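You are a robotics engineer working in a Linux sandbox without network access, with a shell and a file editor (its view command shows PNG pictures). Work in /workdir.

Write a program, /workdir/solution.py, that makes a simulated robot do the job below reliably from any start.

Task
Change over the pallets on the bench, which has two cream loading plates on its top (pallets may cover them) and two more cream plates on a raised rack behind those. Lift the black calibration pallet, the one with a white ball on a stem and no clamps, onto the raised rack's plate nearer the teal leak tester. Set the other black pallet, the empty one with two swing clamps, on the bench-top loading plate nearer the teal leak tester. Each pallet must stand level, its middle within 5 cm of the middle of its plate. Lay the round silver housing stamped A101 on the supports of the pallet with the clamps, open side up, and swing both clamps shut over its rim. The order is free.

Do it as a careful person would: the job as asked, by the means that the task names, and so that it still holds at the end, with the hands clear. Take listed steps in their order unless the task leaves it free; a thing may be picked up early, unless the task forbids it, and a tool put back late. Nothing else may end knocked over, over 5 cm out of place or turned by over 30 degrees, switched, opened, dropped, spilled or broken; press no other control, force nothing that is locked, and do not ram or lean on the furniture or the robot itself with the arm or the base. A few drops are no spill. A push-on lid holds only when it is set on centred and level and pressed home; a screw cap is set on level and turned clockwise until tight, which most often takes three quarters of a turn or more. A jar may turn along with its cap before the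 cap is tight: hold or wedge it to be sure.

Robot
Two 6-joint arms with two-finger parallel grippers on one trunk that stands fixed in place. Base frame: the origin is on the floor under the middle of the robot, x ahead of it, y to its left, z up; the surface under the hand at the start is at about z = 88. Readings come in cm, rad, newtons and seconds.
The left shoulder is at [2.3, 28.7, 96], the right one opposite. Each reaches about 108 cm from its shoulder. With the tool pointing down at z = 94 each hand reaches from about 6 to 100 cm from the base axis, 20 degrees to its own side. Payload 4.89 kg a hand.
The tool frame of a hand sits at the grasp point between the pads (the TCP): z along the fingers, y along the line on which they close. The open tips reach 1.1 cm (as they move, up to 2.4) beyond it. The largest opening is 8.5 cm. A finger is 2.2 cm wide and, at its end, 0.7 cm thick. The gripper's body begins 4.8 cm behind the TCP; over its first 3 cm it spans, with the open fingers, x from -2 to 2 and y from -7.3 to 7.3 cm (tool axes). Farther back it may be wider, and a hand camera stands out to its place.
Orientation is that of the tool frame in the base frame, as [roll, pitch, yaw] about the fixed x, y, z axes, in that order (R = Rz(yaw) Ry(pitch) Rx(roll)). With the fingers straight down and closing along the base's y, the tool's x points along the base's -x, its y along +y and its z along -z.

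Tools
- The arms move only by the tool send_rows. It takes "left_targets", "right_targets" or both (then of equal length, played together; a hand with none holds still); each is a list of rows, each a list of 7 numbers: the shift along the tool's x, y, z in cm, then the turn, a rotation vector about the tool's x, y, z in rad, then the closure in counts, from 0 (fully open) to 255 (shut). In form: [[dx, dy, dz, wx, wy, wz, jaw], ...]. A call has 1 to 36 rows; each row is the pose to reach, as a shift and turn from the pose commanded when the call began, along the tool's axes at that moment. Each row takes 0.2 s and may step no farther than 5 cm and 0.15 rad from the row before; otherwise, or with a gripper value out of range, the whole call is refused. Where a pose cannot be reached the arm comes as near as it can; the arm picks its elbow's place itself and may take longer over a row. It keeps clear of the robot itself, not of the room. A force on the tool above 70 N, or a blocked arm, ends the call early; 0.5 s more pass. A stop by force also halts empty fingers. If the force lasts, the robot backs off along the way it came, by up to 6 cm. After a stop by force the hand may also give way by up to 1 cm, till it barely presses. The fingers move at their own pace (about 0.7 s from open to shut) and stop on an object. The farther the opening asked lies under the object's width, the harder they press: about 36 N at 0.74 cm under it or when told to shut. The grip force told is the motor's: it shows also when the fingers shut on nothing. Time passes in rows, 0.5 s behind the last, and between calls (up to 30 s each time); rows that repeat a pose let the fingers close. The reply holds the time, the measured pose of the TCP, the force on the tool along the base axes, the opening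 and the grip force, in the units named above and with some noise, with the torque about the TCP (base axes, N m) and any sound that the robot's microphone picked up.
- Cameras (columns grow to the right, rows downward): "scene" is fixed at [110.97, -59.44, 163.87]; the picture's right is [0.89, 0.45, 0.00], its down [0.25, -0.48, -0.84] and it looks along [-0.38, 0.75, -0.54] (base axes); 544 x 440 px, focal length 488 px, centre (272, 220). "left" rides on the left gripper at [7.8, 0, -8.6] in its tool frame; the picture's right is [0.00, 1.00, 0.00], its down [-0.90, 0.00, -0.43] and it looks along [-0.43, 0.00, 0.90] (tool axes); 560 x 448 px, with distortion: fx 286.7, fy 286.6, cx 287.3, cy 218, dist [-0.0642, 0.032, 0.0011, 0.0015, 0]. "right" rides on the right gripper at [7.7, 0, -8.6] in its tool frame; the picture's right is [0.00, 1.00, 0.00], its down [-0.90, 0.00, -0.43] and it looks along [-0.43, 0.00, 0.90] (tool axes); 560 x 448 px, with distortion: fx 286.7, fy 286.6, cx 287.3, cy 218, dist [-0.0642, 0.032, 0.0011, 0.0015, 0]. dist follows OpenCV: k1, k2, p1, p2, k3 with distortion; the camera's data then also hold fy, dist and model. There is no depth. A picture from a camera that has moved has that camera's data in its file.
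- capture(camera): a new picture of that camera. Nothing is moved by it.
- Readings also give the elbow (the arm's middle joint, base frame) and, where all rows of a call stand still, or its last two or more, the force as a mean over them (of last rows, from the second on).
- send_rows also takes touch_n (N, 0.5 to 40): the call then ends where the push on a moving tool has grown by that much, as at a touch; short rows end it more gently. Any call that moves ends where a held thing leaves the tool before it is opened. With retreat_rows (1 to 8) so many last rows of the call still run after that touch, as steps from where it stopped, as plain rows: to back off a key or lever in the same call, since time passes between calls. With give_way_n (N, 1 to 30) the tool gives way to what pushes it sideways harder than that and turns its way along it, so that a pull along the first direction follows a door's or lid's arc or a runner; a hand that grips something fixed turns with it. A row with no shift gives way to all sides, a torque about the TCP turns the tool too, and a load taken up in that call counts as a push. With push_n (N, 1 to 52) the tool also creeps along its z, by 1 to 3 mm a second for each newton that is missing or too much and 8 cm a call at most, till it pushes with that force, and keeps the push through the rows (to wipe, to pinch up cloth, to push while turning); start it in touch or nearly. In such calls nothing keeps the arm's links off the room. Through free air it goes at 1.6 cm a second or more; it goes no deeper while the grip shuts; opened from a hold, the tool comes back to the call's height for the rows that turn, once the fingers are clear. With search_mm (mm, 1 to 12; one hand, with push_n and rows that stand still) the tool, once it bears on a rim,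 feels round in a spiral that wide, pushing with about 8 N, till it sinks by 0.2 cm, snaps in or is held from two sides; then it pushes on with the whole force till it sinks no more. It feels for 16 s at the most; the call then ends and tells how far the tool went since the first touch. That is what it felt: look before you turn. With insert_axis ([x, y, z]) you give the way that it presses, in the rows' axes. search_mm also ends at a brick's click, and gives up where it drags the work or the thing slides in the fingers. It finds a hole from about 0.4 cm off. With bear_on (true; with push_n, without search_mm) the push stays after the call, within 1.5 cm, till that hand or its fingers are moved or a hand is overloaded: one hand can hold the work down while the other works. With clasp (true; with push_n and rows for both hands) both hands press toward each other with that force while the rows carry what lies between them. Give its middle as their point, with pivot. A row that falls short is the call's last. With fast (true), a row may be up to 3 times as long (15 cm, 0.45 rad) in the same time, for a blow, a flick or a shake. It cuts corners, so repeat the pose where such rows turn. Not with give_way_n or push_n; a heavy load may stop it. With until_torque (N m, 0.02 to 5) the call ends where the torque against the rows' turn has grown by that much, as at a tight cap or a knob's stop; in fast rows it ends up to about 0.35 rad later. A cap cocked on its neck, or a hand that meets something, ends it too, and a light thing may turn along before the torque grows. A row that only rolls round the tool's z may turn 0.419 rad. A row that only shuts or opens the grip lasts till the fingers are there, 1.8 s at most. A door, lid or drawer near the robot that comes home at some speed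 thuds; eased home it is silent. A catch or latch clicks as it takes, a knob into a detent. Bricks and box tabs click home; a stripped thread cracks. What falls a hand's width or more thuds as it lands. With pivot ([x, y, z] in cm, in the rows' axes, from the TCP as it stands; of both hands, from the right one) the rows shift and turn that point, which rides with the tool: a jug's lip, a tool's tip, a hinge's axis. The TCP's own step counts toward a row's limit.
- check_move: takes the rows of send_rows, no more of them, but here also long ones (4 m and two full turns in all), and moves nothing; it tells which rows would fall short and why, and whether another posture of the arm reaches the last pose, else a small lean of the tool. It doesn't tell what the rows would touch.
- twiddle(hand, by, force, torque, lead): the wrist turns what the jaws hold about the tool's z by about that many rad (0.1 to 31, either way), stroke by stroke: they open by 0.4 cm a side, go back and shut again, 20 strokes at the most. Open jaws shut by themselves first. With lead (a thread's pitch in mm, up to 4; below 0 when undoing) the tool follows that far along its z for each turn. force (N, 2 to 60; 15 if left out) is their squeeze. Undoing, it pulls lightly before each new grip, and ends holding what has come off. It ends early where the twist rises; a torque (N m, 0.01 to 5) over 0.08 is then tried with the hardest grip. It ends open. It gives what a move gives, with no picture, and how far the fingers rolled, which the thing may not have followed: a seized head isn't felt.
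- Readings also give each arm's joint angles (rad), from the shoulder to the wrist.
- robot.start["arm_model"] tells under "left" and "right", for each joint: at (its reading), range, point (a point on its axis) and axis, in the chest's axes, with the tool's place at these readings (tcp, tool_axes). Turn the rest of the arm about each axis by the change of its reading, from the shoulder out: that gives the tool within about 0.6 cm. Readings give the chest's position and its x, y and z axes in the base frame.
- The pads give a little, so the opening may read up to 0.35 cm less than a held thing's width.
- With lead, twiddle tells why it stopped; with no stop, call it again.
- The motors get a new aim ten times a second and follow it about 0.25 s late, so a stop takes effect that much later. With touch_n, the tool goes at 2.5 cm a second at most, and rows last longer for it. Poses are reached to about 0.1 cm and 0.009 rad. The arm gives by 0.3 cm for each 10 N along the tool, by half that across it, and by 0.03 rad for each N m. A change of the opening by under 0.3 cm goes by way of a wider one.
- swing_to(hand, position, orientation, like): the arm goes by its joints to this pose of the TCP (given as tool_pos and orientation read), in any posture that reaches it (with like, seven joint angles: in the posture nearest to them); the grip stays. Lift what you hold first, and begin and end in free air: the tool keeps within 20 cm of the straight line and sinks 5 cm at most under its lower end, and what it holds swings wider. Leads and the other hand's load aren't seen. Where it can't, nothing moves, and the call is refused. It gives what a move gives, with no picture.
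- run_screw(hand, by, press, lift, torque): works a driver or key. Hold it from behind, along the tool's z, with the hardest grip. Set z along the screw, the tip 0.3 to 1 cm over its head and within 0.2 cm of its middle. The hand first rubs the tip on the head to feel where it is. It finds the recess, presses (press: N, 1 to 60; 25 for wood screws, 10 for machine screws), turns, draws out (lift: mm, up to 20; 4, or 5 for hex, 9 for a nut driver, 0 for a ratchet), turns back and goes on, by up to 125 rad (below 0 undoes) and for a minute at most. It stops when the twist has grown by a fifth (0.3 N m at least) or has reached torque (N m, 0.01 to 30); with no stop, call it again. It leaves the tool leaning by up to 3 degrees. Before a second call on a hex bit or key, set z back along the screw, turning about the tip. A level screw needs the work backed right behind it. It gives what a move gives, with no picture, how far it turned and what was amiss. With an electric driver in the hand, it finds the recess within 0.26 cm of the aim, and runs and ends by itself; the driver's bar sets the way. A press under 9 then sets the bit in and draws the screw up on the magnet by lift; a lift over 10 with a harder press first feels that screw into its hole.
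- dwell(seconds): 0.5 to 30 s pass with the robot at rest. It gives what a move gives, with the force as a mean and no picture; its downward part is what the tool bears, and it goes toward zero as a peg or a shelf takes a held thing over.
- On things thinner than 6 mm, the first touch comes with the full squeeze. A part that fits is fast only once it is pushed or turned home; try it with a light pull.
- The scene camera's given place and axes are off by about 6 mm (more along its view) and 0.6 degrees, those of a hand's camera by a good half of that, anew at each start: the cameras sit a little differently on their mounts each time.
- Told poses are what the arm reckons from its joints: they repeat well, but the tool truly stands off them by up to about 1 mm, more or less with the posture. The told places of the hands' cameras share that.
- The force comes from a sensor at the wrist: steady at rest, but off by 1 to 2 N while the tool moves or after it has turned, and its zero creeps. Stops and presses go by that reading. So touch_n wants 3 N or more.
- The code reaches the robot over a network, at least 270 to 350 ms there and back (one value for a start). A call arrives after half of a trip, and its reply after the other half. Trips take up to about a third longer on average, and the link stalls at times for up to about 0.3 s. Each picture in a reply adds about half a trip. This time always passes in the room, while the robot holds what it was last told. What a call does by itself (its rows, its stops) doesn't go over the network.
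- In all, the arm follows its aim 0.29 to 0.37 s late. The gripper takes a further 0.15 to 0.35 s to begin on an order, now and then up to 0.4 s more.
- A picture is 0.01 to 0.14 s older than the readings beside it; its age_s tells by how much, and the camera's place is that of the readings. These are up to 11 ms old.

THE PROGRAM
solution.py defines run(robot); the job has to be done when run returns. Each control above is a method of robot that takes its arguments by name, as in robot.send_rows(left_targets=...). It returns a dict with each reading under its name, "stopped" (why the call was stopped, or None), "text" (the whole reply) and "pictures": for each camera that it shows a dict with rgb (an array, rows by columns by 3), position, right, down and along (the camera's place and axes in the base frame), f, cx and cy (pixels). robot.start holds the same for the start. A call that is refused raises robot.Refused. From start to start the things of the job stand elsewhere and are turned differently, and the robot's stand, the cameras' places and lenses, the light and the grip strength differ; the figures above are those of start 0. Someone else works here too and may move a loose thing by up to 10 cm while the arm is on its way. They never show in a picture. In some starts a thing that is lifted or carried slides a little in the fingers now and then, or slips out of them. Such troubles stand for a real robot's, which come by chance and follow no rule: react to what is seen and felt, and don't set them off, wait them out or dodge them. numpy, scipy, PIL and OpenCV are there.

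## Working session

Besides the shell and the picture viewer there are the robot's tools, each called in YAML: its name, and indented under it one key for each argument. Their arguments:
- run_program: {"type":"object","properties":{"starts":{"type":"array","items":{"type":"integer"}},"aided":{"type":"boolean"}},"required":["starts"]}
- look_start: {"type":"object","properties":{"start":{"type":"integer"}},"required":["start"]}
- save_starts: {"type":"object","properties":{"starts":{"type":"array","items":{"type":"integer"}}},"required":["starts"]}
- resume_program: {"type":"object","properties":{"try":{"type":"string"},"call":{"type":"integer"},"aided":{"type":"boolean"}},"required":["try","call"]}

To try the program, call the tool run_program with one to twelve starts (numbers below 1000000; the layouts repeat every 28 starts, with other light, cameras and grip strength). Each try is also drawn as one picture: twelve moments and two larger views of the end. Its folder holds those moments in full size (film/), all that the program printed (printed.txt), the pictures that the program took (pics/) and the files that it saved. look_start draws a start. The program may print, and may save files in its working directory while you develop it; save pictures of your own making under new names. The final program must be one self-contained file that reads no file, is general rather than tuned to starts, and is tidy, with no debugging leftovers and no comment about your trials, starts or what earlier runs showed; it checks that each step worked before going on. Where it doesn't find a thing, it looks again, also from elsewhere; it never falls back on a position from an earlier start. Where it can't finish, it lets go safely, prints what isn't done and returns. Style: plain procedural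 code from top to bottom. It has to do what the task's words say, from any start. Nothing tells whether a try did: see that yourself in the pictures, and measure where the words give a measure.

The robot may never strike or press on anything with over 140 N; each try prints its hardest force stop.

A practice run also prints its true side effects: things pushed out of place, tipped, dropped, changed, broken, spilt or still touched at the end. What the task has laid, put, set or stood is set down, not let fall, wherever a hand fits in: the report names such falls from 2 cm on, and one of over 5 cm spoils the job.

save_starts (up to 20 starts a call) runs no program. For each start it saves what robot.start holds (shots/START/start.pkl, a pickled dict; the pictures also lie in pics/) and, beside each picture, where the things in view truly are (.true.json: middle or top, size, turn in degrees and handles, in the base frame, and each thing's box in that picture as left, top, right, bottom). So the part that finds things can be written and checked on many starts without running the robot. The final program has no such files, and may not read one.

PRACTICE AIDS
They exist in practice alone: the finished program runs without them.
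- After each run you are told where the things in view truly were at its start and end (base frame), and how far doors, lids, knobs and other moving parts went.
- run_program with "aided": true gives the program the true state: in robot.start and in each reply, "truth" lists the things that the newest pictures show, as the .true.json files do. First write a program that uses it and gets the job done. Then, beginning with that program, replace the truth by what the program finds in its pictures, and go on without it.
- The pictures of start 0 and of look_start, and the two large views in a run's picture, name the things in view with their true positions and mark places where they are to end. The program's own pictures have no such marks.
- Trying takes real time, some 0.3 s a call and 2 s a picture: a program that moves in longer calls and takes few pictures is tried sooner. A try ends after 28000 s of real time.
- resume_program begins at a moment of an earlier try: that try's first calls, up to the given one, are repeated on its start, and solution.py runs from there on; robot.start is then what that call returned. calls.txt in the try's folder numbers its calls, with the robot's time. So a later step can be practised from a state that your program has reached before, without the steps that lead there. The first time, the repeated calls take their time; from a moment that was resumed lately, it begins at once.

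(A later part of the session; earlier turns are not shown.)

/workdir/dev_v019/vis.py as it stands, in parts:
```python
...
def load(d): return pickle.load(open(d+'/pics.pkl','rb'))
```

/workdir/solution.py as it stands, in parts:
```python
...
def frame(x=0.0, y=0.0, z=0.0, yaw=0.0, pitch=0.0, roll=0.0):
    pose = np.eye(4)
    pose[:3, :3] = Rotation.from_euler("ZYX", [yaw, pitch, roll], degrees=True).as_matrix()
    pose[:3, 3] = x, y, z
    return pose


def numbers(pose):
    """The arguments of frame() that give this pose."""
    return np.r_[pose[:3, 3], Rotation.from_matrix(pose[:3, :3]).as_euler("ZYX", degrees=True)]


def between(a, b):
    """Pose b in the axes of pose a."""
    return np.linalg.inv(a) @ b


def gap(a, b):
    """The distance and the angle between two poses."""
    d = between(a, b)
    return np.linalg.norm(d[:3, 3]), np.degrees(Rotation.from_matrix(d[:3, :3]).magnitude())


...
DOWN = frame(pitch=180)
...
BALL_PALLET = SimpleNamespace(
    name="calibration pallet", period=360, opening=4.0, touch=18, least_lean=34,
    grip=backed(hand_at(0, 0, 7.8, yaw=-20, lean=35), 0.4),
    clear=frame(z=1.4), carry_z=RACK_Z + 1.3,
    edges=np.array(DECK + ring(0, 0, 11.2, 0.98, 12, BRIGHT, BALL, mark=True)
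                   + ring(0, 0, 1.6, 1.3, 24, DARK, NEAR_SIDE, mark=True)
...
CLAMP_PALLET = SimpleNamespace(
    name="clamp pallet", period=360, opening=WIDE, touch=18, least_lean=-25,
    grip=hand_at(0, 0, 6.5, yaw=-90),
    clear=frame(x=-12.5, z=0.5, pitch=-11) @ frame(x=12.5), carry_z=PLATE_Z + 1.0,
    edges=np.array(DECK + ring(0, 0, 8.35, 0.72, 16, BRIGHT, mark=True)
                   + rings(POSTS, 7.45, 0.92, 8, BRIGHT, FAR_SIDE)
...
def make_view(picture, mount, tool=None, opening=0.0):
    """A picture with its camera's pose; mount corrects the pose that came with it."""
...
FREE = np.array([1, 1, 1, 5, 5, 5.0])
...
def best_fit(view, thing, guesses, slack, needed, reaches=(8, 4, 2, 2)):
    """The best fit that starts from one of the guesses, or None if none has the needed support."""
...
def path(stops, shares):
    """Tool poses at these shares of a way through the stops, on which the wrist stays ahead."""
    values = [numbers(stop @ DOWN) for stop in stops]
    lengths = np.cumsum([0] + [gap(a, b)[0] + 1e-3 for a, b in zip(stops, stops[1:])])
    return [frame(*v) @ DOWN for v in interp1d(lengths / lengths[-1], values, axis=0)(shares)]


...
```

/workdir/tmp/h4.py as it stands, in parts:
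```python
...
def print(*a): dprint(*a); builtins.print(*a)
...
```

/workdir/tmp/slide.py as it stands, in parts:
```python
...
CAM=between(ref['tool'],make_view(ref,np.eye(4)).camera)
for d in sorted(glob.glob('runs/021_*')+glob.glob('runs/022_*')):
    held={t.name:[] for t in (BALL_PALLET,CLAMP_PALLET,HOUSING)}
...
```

```bash
cd /workdir; cat > tmp/retry.py <<'E'
import sys,glob,json,numpy as np
sys.dont_write_bytecode=True; sys.path.insert(0,'.')
from PIL import Image, ImageDraw
from solution import *
import pickle
ref=pickle.load(open('runs/019_start10/pics.pkl','rb'))[12]
CAM=between(ref['tool'],make_view(ref,np.eye(4)).camera)
for s,t,lo,hi in ((153,CLAMP_PALLET,52,72),(5005,CLAMP_PALLET,48,85),(120457,BALL_PALLET,22,70)):
    d=f'runs/026_start{s}'
    calls=[l.split() for l in open(d+'/calls.txt')]
    caps=[int(c[0]) for c in calls if c[3]=='capture']
    pics=sorted(glob.glob(d+'/pics/*.png'))
    pics=[p for p in pics if not p.split('/')[-1].startswith('000')]
    print('==',s,len(caps),len(pics),'dwells',[c[0] for c in calls if c[3]=='dwell'])
    tiles=[]
    for c,f in zip(caps,pics):
        if not lo<=c<=hi: continue
        p=json.load(open(f[:-3]+'json')); im=Image.open(f).convert('RGB'); p['rgb']=np.array(im)
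        tool=make_view(p,np.eye(4)).camera@np.linalg.inv(CAM)
        v=make_view(p,np.eye(4),tool,7.9 if t is CLAMP_PALLET else 1)
        q=best_fit(v,t,[tool@frame(pitch=a)@frame(z=z)@np.linalg.inv(t.grip) for z in (0,4,12) for a in (0,-7,7,-14,14)],FREE,0.6,(20,20,10,10,5,2,2))
        print(c,f.split('/')[-1],'tool',np.round(numbers(tool@DOWN),1),'thing',None if q is None else np.round(numbers(q),1),None if q is None else np.round(gap(q@t.grip,tool),1))
        im=im.resize((336,269)); ImageDraw.Draw(im).text((4,4),str(c),fill=(255,0,0)); tiles.append(im)
    n=5; sheet=Image.new('RGB',(336*n,269*((len(tiles)+n-1)//n)))
    for i,im in enumerate(tiles): sheet.paste(im,(336*(i%n),269*(i//n)))
    sheet.save(f'tmp/retry_{s}.png')
E
python3 tmp/retry.py; sed -i "s#glob.glob('runs/021_\*')+glob.glob('runs/022_\*')#glob.glob('runs/026_*')#" tmp/slide.py; timeout 450 python3 tmp/slide.py
```

```text
== 153 62 62 dwells ['65']
53 070_left.png tool [ 7.050e+01 -2.500e+00  1.077e+02 -8.950e+01  1.000e-01  4.000e-01] thing [70.5 -2.9 89.5 -0.1 -0.4 -0.3] [11.7  0.7]
55 072_left.png tool [ 70.5  -2.6  99.7 -89.5   0.1   0.4] thing [70.4 -2.9 89.5 -0.1 -0.5 -0.1] [3.7 0.6]
57 075_left.png tool [ 70.5  -2.7  95.7 -89.2  -0.    0.1] thing [70.4 -2.9 89.6 -0.1 -0.5 -0.2] [0.5 1. ]
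59 077_left.png tool [ 70.5  -2.7  95.7 -89.2   0.    0. ] thing [70.4 -2.9 89.5 -0.1 -0.5 -0.9] [0.4 1.4]
61 080_left.png tool [ 69.2  -2.7  97.8 -89.1  -0.3  11.1] thing [ 70.2  -2.9  91.7  -0.1 -10.5  -0.2] [0.4 1.2]
63 082_left.png tool [ 68.9  -2.6  99.3 -89.2  -0.1  11.7] thing [ 70.   -2.8  93.2  -0.2 -11.5   0.1] [0.4 1. ]
68 089_left.png tool [ 66.6   2.1 111.1 -89.5  -0.2  11.4] thing None None
70 091_left.png tool [ 6.320e+01  6.100e+00  1.181e+02 -3.200e+01 -1.540e+01  1.000e-01] thing None None
72 094_left.png tool [ 66.6   9.1 114.6 -27.9 -21.2  -7.7] thing None None
== 5005 62 62 dwells ['30', '60', '81', '84']
49 066_left.png tool [ 60.9   0.8 115.7 -36.8 -14.2   0.5] thing None None
52 070_left.png tool [ 6.530e+01 -2.200e+00  1.079e+02 -9.000e+01  1.000e-01  2.000e-01] thing [65.4 -1.8 89.4 -0.1  0.1  0. ] [12.1  0.3]
54 072_left.png tool [ 65.3  -2.4  99.9 -89.5  -0.3  -0.2] thing [65.4 -1.8 89.4 -0.1 -0.  -0. ] [4.1 0.7]
56 075_left.png tool [ 65.3  -2.3  95.9 -90.    0.2   0.1] thing [65.4 -1.8 89.4 -0.1 -0.   0.2] [0.5 0.1]
58 077_left.png tool [ 65.4  -2.3  96.  -90.    0.1   0.4] thing [65.4 -1.8 89.4 -0.1 -0.   0.2] [0.5 0.4]
61 081_left.png tool [ 62.7  -2.6  99.3 -90.2   0.1  11.5] thing None None
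66 087_left.png tool [ 60.8  -2.6 111.6 -90.2  -0.    9.1] thing None None
69 091_left.png tool [ 6.54e+01 -2.40e+00  1.08e+02 -8.97e+01 -3.00e-01  1.00e-01] thing [65.4 -1.8 89.4 -0.1  0.  -0. ] [12.2  0.4]
71 093_left.png tool [ 65.3  -2.3 100.  -89.7  -0.2   0. ] thing [65.4 -1.8 89.4 -0.  -0.1  0.1] [4.2 0.5]
73 096_left.png tool [ 65.3  -2.3  95.9 -90.1   0.1   0.2] thing [65.4 -1.8 89.4 -0.   0.   0.3] [0.4 0.3]
75 098_left.png tool [ 65.4  -2.3  96.  -90.1   0.5   0.1] thing [65.4 -1.8 89.4 -0.1  0.   0.2] [0.4 0.3]
77 100_left.png tool [ 64.   -2.3  98.  -90.    0.2  11.1] thing [ 65.2  -1.8  91.5   0.  -10.4   0.3] [0.4 0.7]
79 103_left.png tool [ 63.8  -2.3 100.1 -90.    0.2  11.8] thing [ 65.1  -1.8  93.7  -0.  -11.1   0.4] [0.4 0.7]
82 106_left.png tool [ 63.8   6.9  99.9 -90.    0.2  12. ] thing [ 65.3   7.4  93.1  -0.  -12.1   0.4] [0.6 0.3]
85 110_left.png tool [ 63.9  20.   99.8 -90.1   0.   10.7] thing [ 65.2  20.5  92.6  -0.1 -11.    0.3] [1.  0.4]
== 120457 68 68 dwells ['30', '33', '36', '39', '42', '45', '70', '73']
22 030_left.png tool [ 63.3  23.2 100.7 -19.7 -35.1  -0.2] thing [65.3 22.6 89.4  0.   0.3 -0. ] [3.7 0.4]
24 033_left.png tool [ 65.5  22.5  97.4 -19.3 -35.1  -0.9] thing [65.3 22.6 89.4  0.1  0.3  0. ] [0.4 0.7]
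26 036_left.png tool [ 65.4  22.5  97.3 -19.1 -35.7  -0.2] thing [65.3 22.6 89.4  0.1  0.3 -0. ] [0.4 1.2]
28 038_left.png tool [ 65.5  22.5  98.8 -19.5 -35.1  -0.4] thing [65.3 22.6 90.9 -0.5  1.1 -0. ] [0.4 1.3]
31 042_left.png tool [ 6.560e+01  2.260e+01  1.005e+02 -1.950e+01 -3.530e+01 -1.000e-01] thing [67.1 22.4 90.2 -0.9  0.3  2.2] [2.6 2.8]
34 046_left.png tool [ 65.6  22.4 100.6 -19.7 -34.9   0.5] thing [67.1 21.9 90.2 -3.6  0.2 -0. ] [2.7 4.3]
37 050_left.png tool [ 65.7  22.4 100.6 -19.2 -34.9   0.6] thing [67.2 22.  90.2 -3.6  0.3  0.5] [2.7 4.8]
40 053_left.png tool [ 65.7  22.4 100.6 -19.1 -34.9   0.6] thing [67.2 22.  90.2 -3.6  0.2  0.3] [2.7 4.8]
43 057_left.png tool [ 65.6  22.4 100.6 -18.6 -34.8   0.7] thing [67.2 22.1 90.2 -3.1  0.1  0.4] [2.7 4.9]
46 061_left.png tool [ 65.7  22.4 100.6 -18.6 -34.8   0.7] thing [67.3 22.  90.1 -3.   0.1  0.2] [2.7 4.9]
52 069_left.png tool [ 59.   24.8 107.3 -19.1 -33.4  -1.1] thing [67.5 22.  90.1 -3.2  0.4 -0. ] [12.6  3.8]
54 071_left.png tool [ 61.4  24.6 108.1 -22.6 -35.   -0.3] thing [67.5 22.1 90.1 -3.1  0.4  0.1] [11.7  0.5]
56 074_left.png tool [ 65.6  22.8 101.4 -22.6 -35.   -0.3] thing [67.5 22.  90.1 -3.1  0.3  0.1] [3.7 0.4]
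58 076_left.png tool [ 67.7  21.9  98.2 -22.2 -35.   -0.9] thing [67.5 22.  90.2 -3.1  0.3  0.1] [0.4 0.8]
60 078_left.png tool [ 67.6  22.   98.1 -22.5 -35.4  -0.5] thing [67.5 22.  90.2 -3.1  0.3  0.1] [0.4 0.9]
62 081_left.png tool [ 67.9  21.9  99.  -22.6 -35.6  -0.3] thing [67.8 21.9 91.1 -4.7  0.4 -0.1] [0.3 2.1]
64 083_left.png tool [ 65.1  22.4 100.1 -18.  -35.    0.2] thing [64.8 22.5 92.2 -0.   0.9 -0.5] [0.5 2.4]
66 086_left.png tool [ 65.7  22.   99.2 -19.8 -34.1   3.5] thing [65.6 22.5 91.3  0.1  0.8  3.3] [0.3 2.3]
68 089_left.png tool [ 65.2  22.4 111.7 -17.9 -35.7   0.4] thing [ 65.1  22.6 103.7   0.2   0.2   0.3] [0.3 2.3]
026_start120457 | calib n11 0.72cm 3.2deg | clamp n4 0.06cm 0.3deg | housi n6 0.45cm 0.5deg | stops | 8
026_start13013 | calib n4 0.02cm 0.2deg | clamp n4 0.01cm 0.2deg | housi n7 0.04cm 0.5deg | stops | 0
026_start153 | calib n6 0.64cm 3.9deg | clamp n5 0.10cm 2.2deg | housi n6 0.14cm 1.1deg | stops | 1
026_start1819 | calib n4 0.02cm 0.2deg | clamp n4 0.03cm 0.1deg | housi n6 0.04cm 0.4deg | stops | 0
026_start365365 | calib n4 0.02cm 0.1deg | clamp n4 0.01cm 0.0deg | housi n6 0.05cm 0.3deg | stops | 0
026_start388 | calib n4 0.02cm 0.1deg | clamp n4 0.01cm 0.1deg | housi n6 0.06cm 0.4deg | stops | 0
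026_start46000 | calib n5 0.03cm 0.2deg | clamp n5 0.15cm 0.2deg | housi n7 0.16cm 0.9deg | stops | 0
026_start5005 | calib n4 0.47cm 4.0deg | clamp n6 0.46cm 0.9deg | housi n7 0.68cm 1.0deg | stops | 4
026_start640009 | calib n5 0.04cm 0.2deg | clamp n5 0.02cm 0.1deg | housi n6 0.03cm 0.4deg | stops | 0
026_start726 | calib n4 0.02cm 0.1deg | clamp n6 0.52cm 0.3deg | housi n6 0.70cm 0.6deg | stops | 2
026_start8642 | calib n4 0.02cm 0.2deg | clamp n4 0.03cm 0.1deg | housi n6 0.05cm 0.8deg | stops | 0
026_start999331 | calib n4 0.02cm 0.9deg | clamp n4 0.01cm 0.2deg | housi n6 0.62cm 0.4deg | stops | 0
```

View /workdir/tmp/retry_153.png

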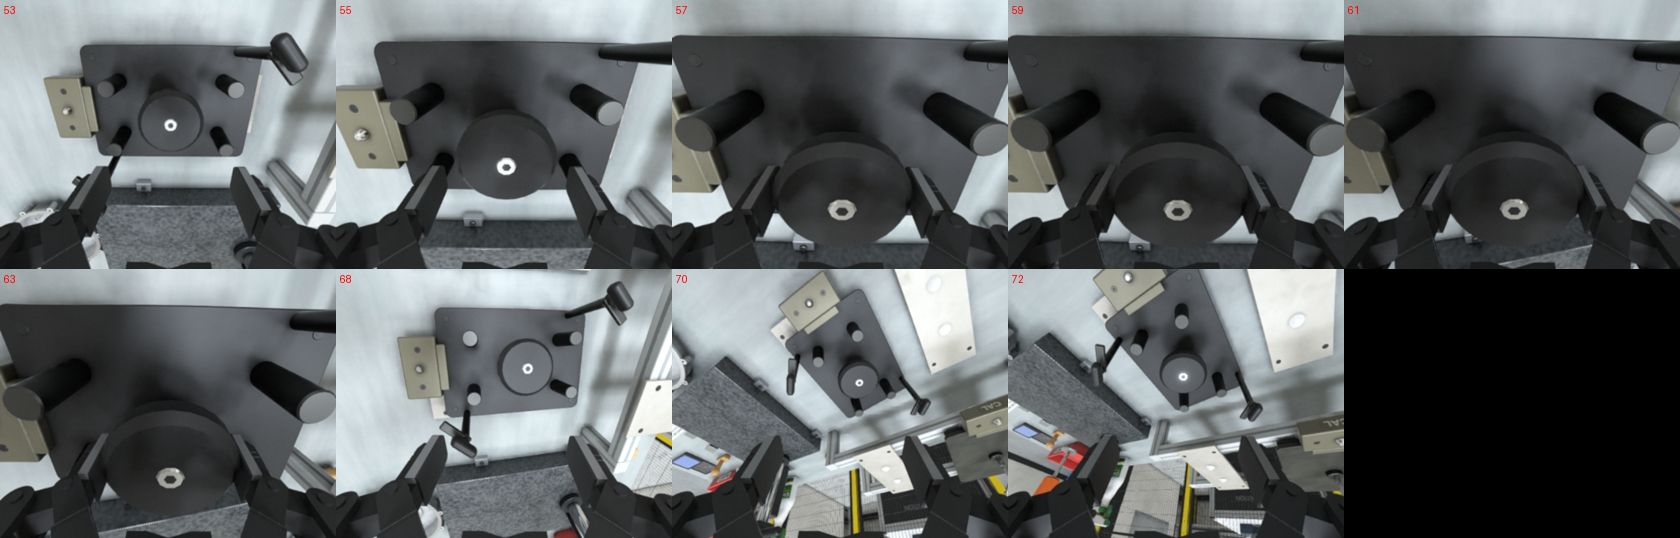

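View /workdir/tmp/retry_5005.png

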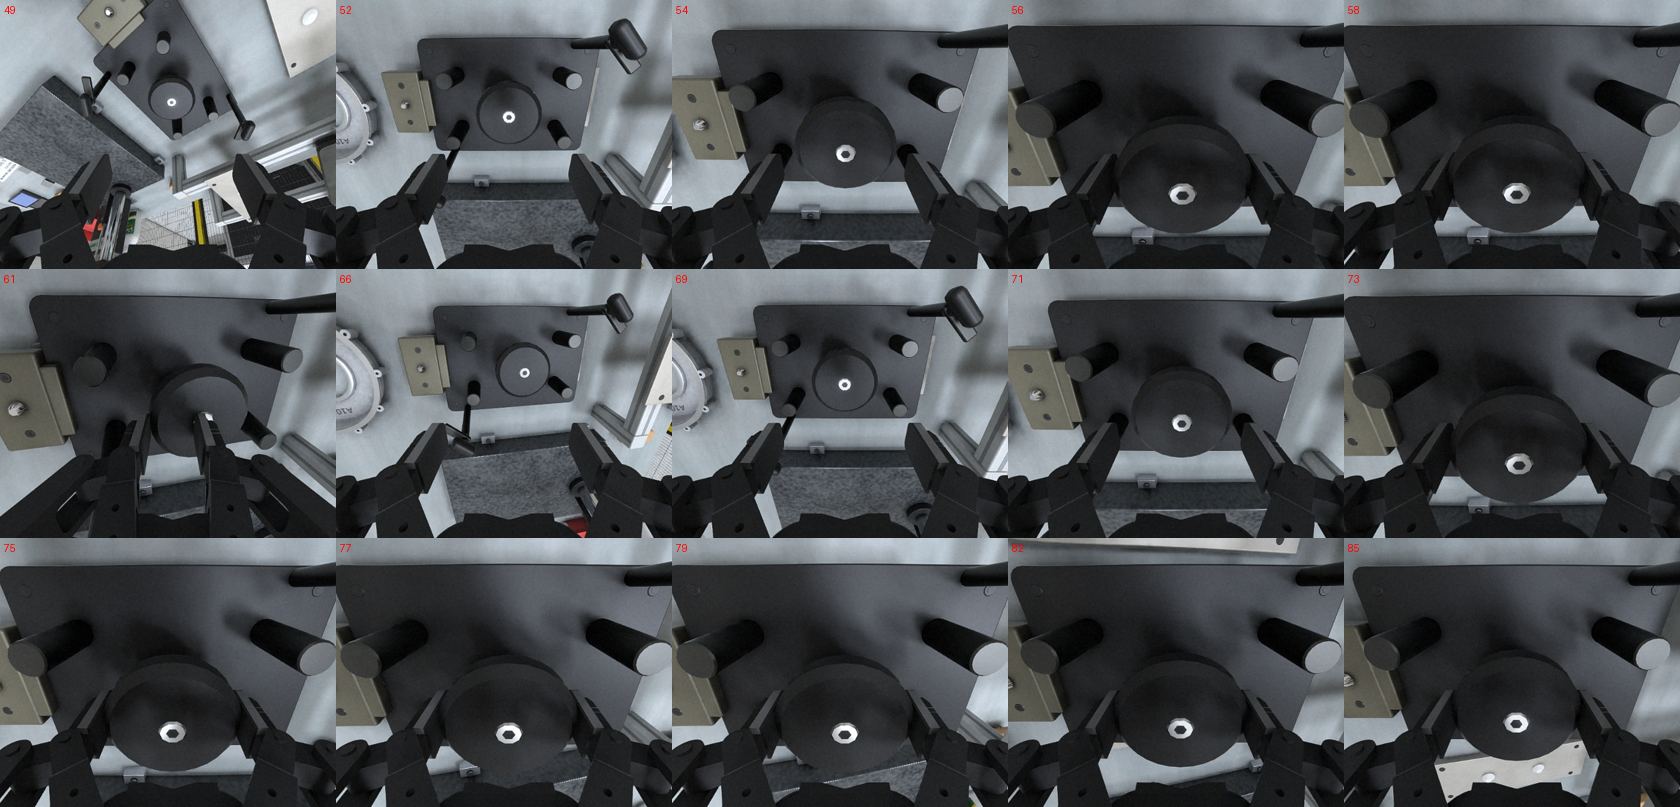

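View /workdir/tmp/retry_120457.png

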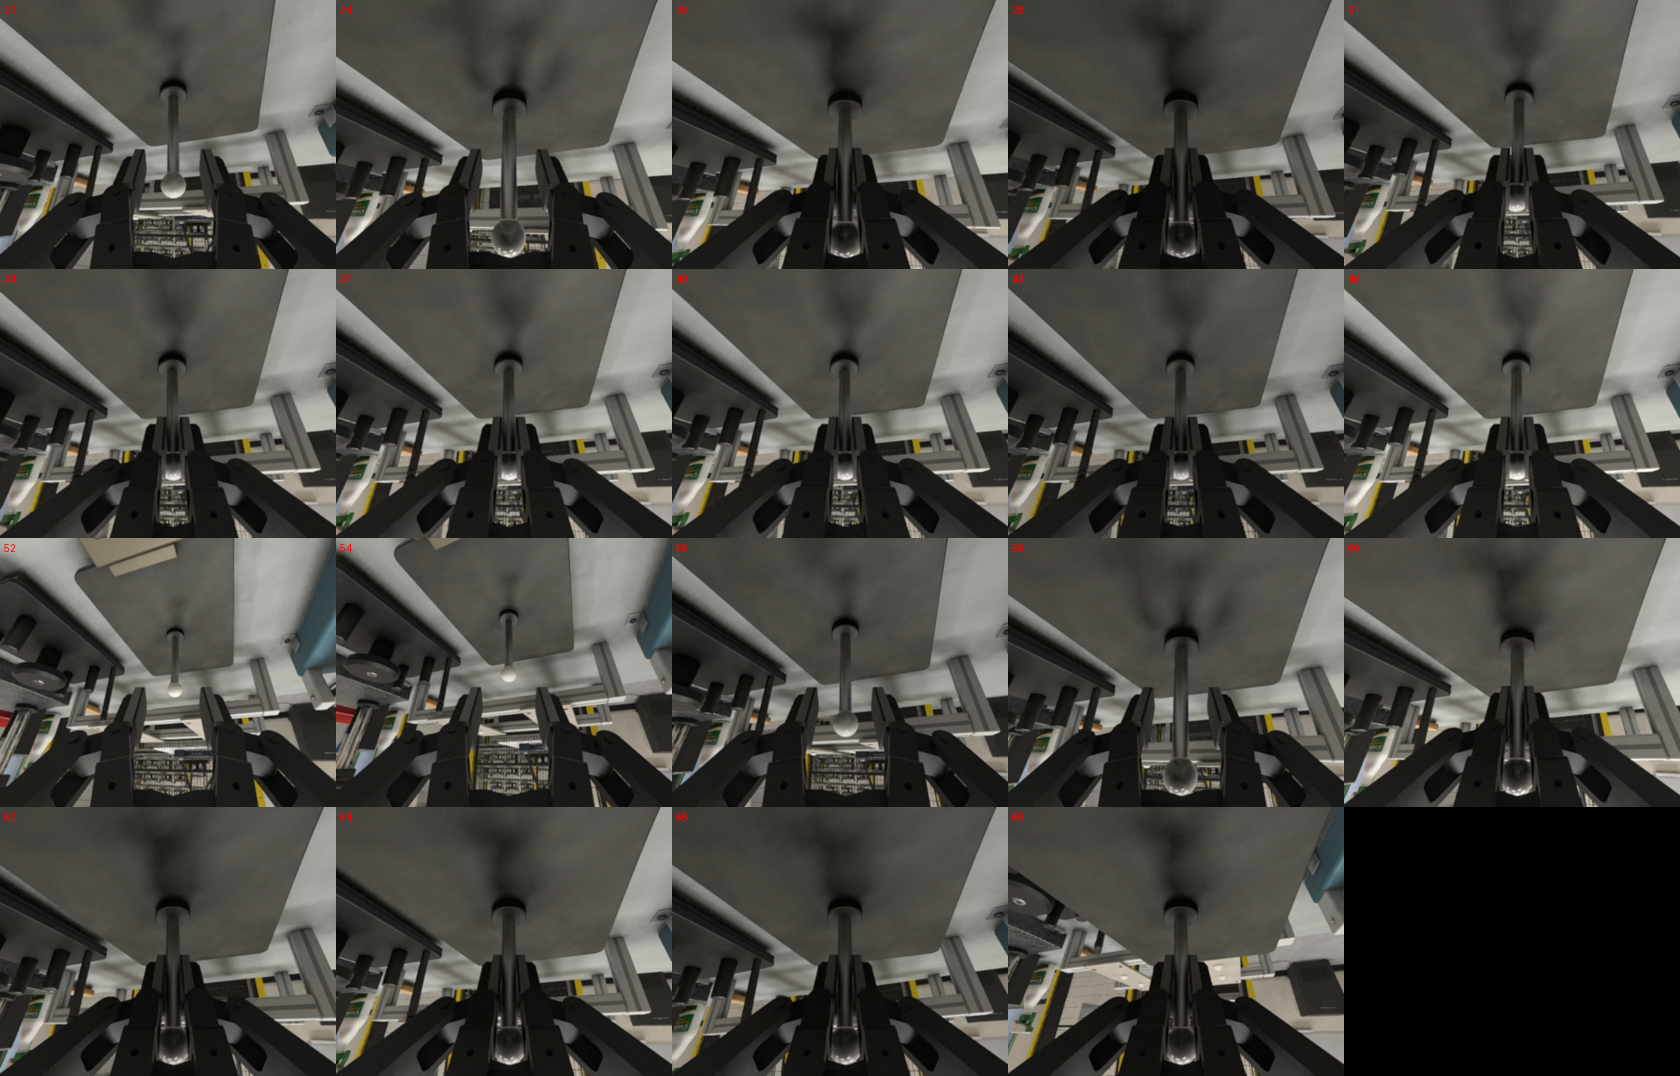

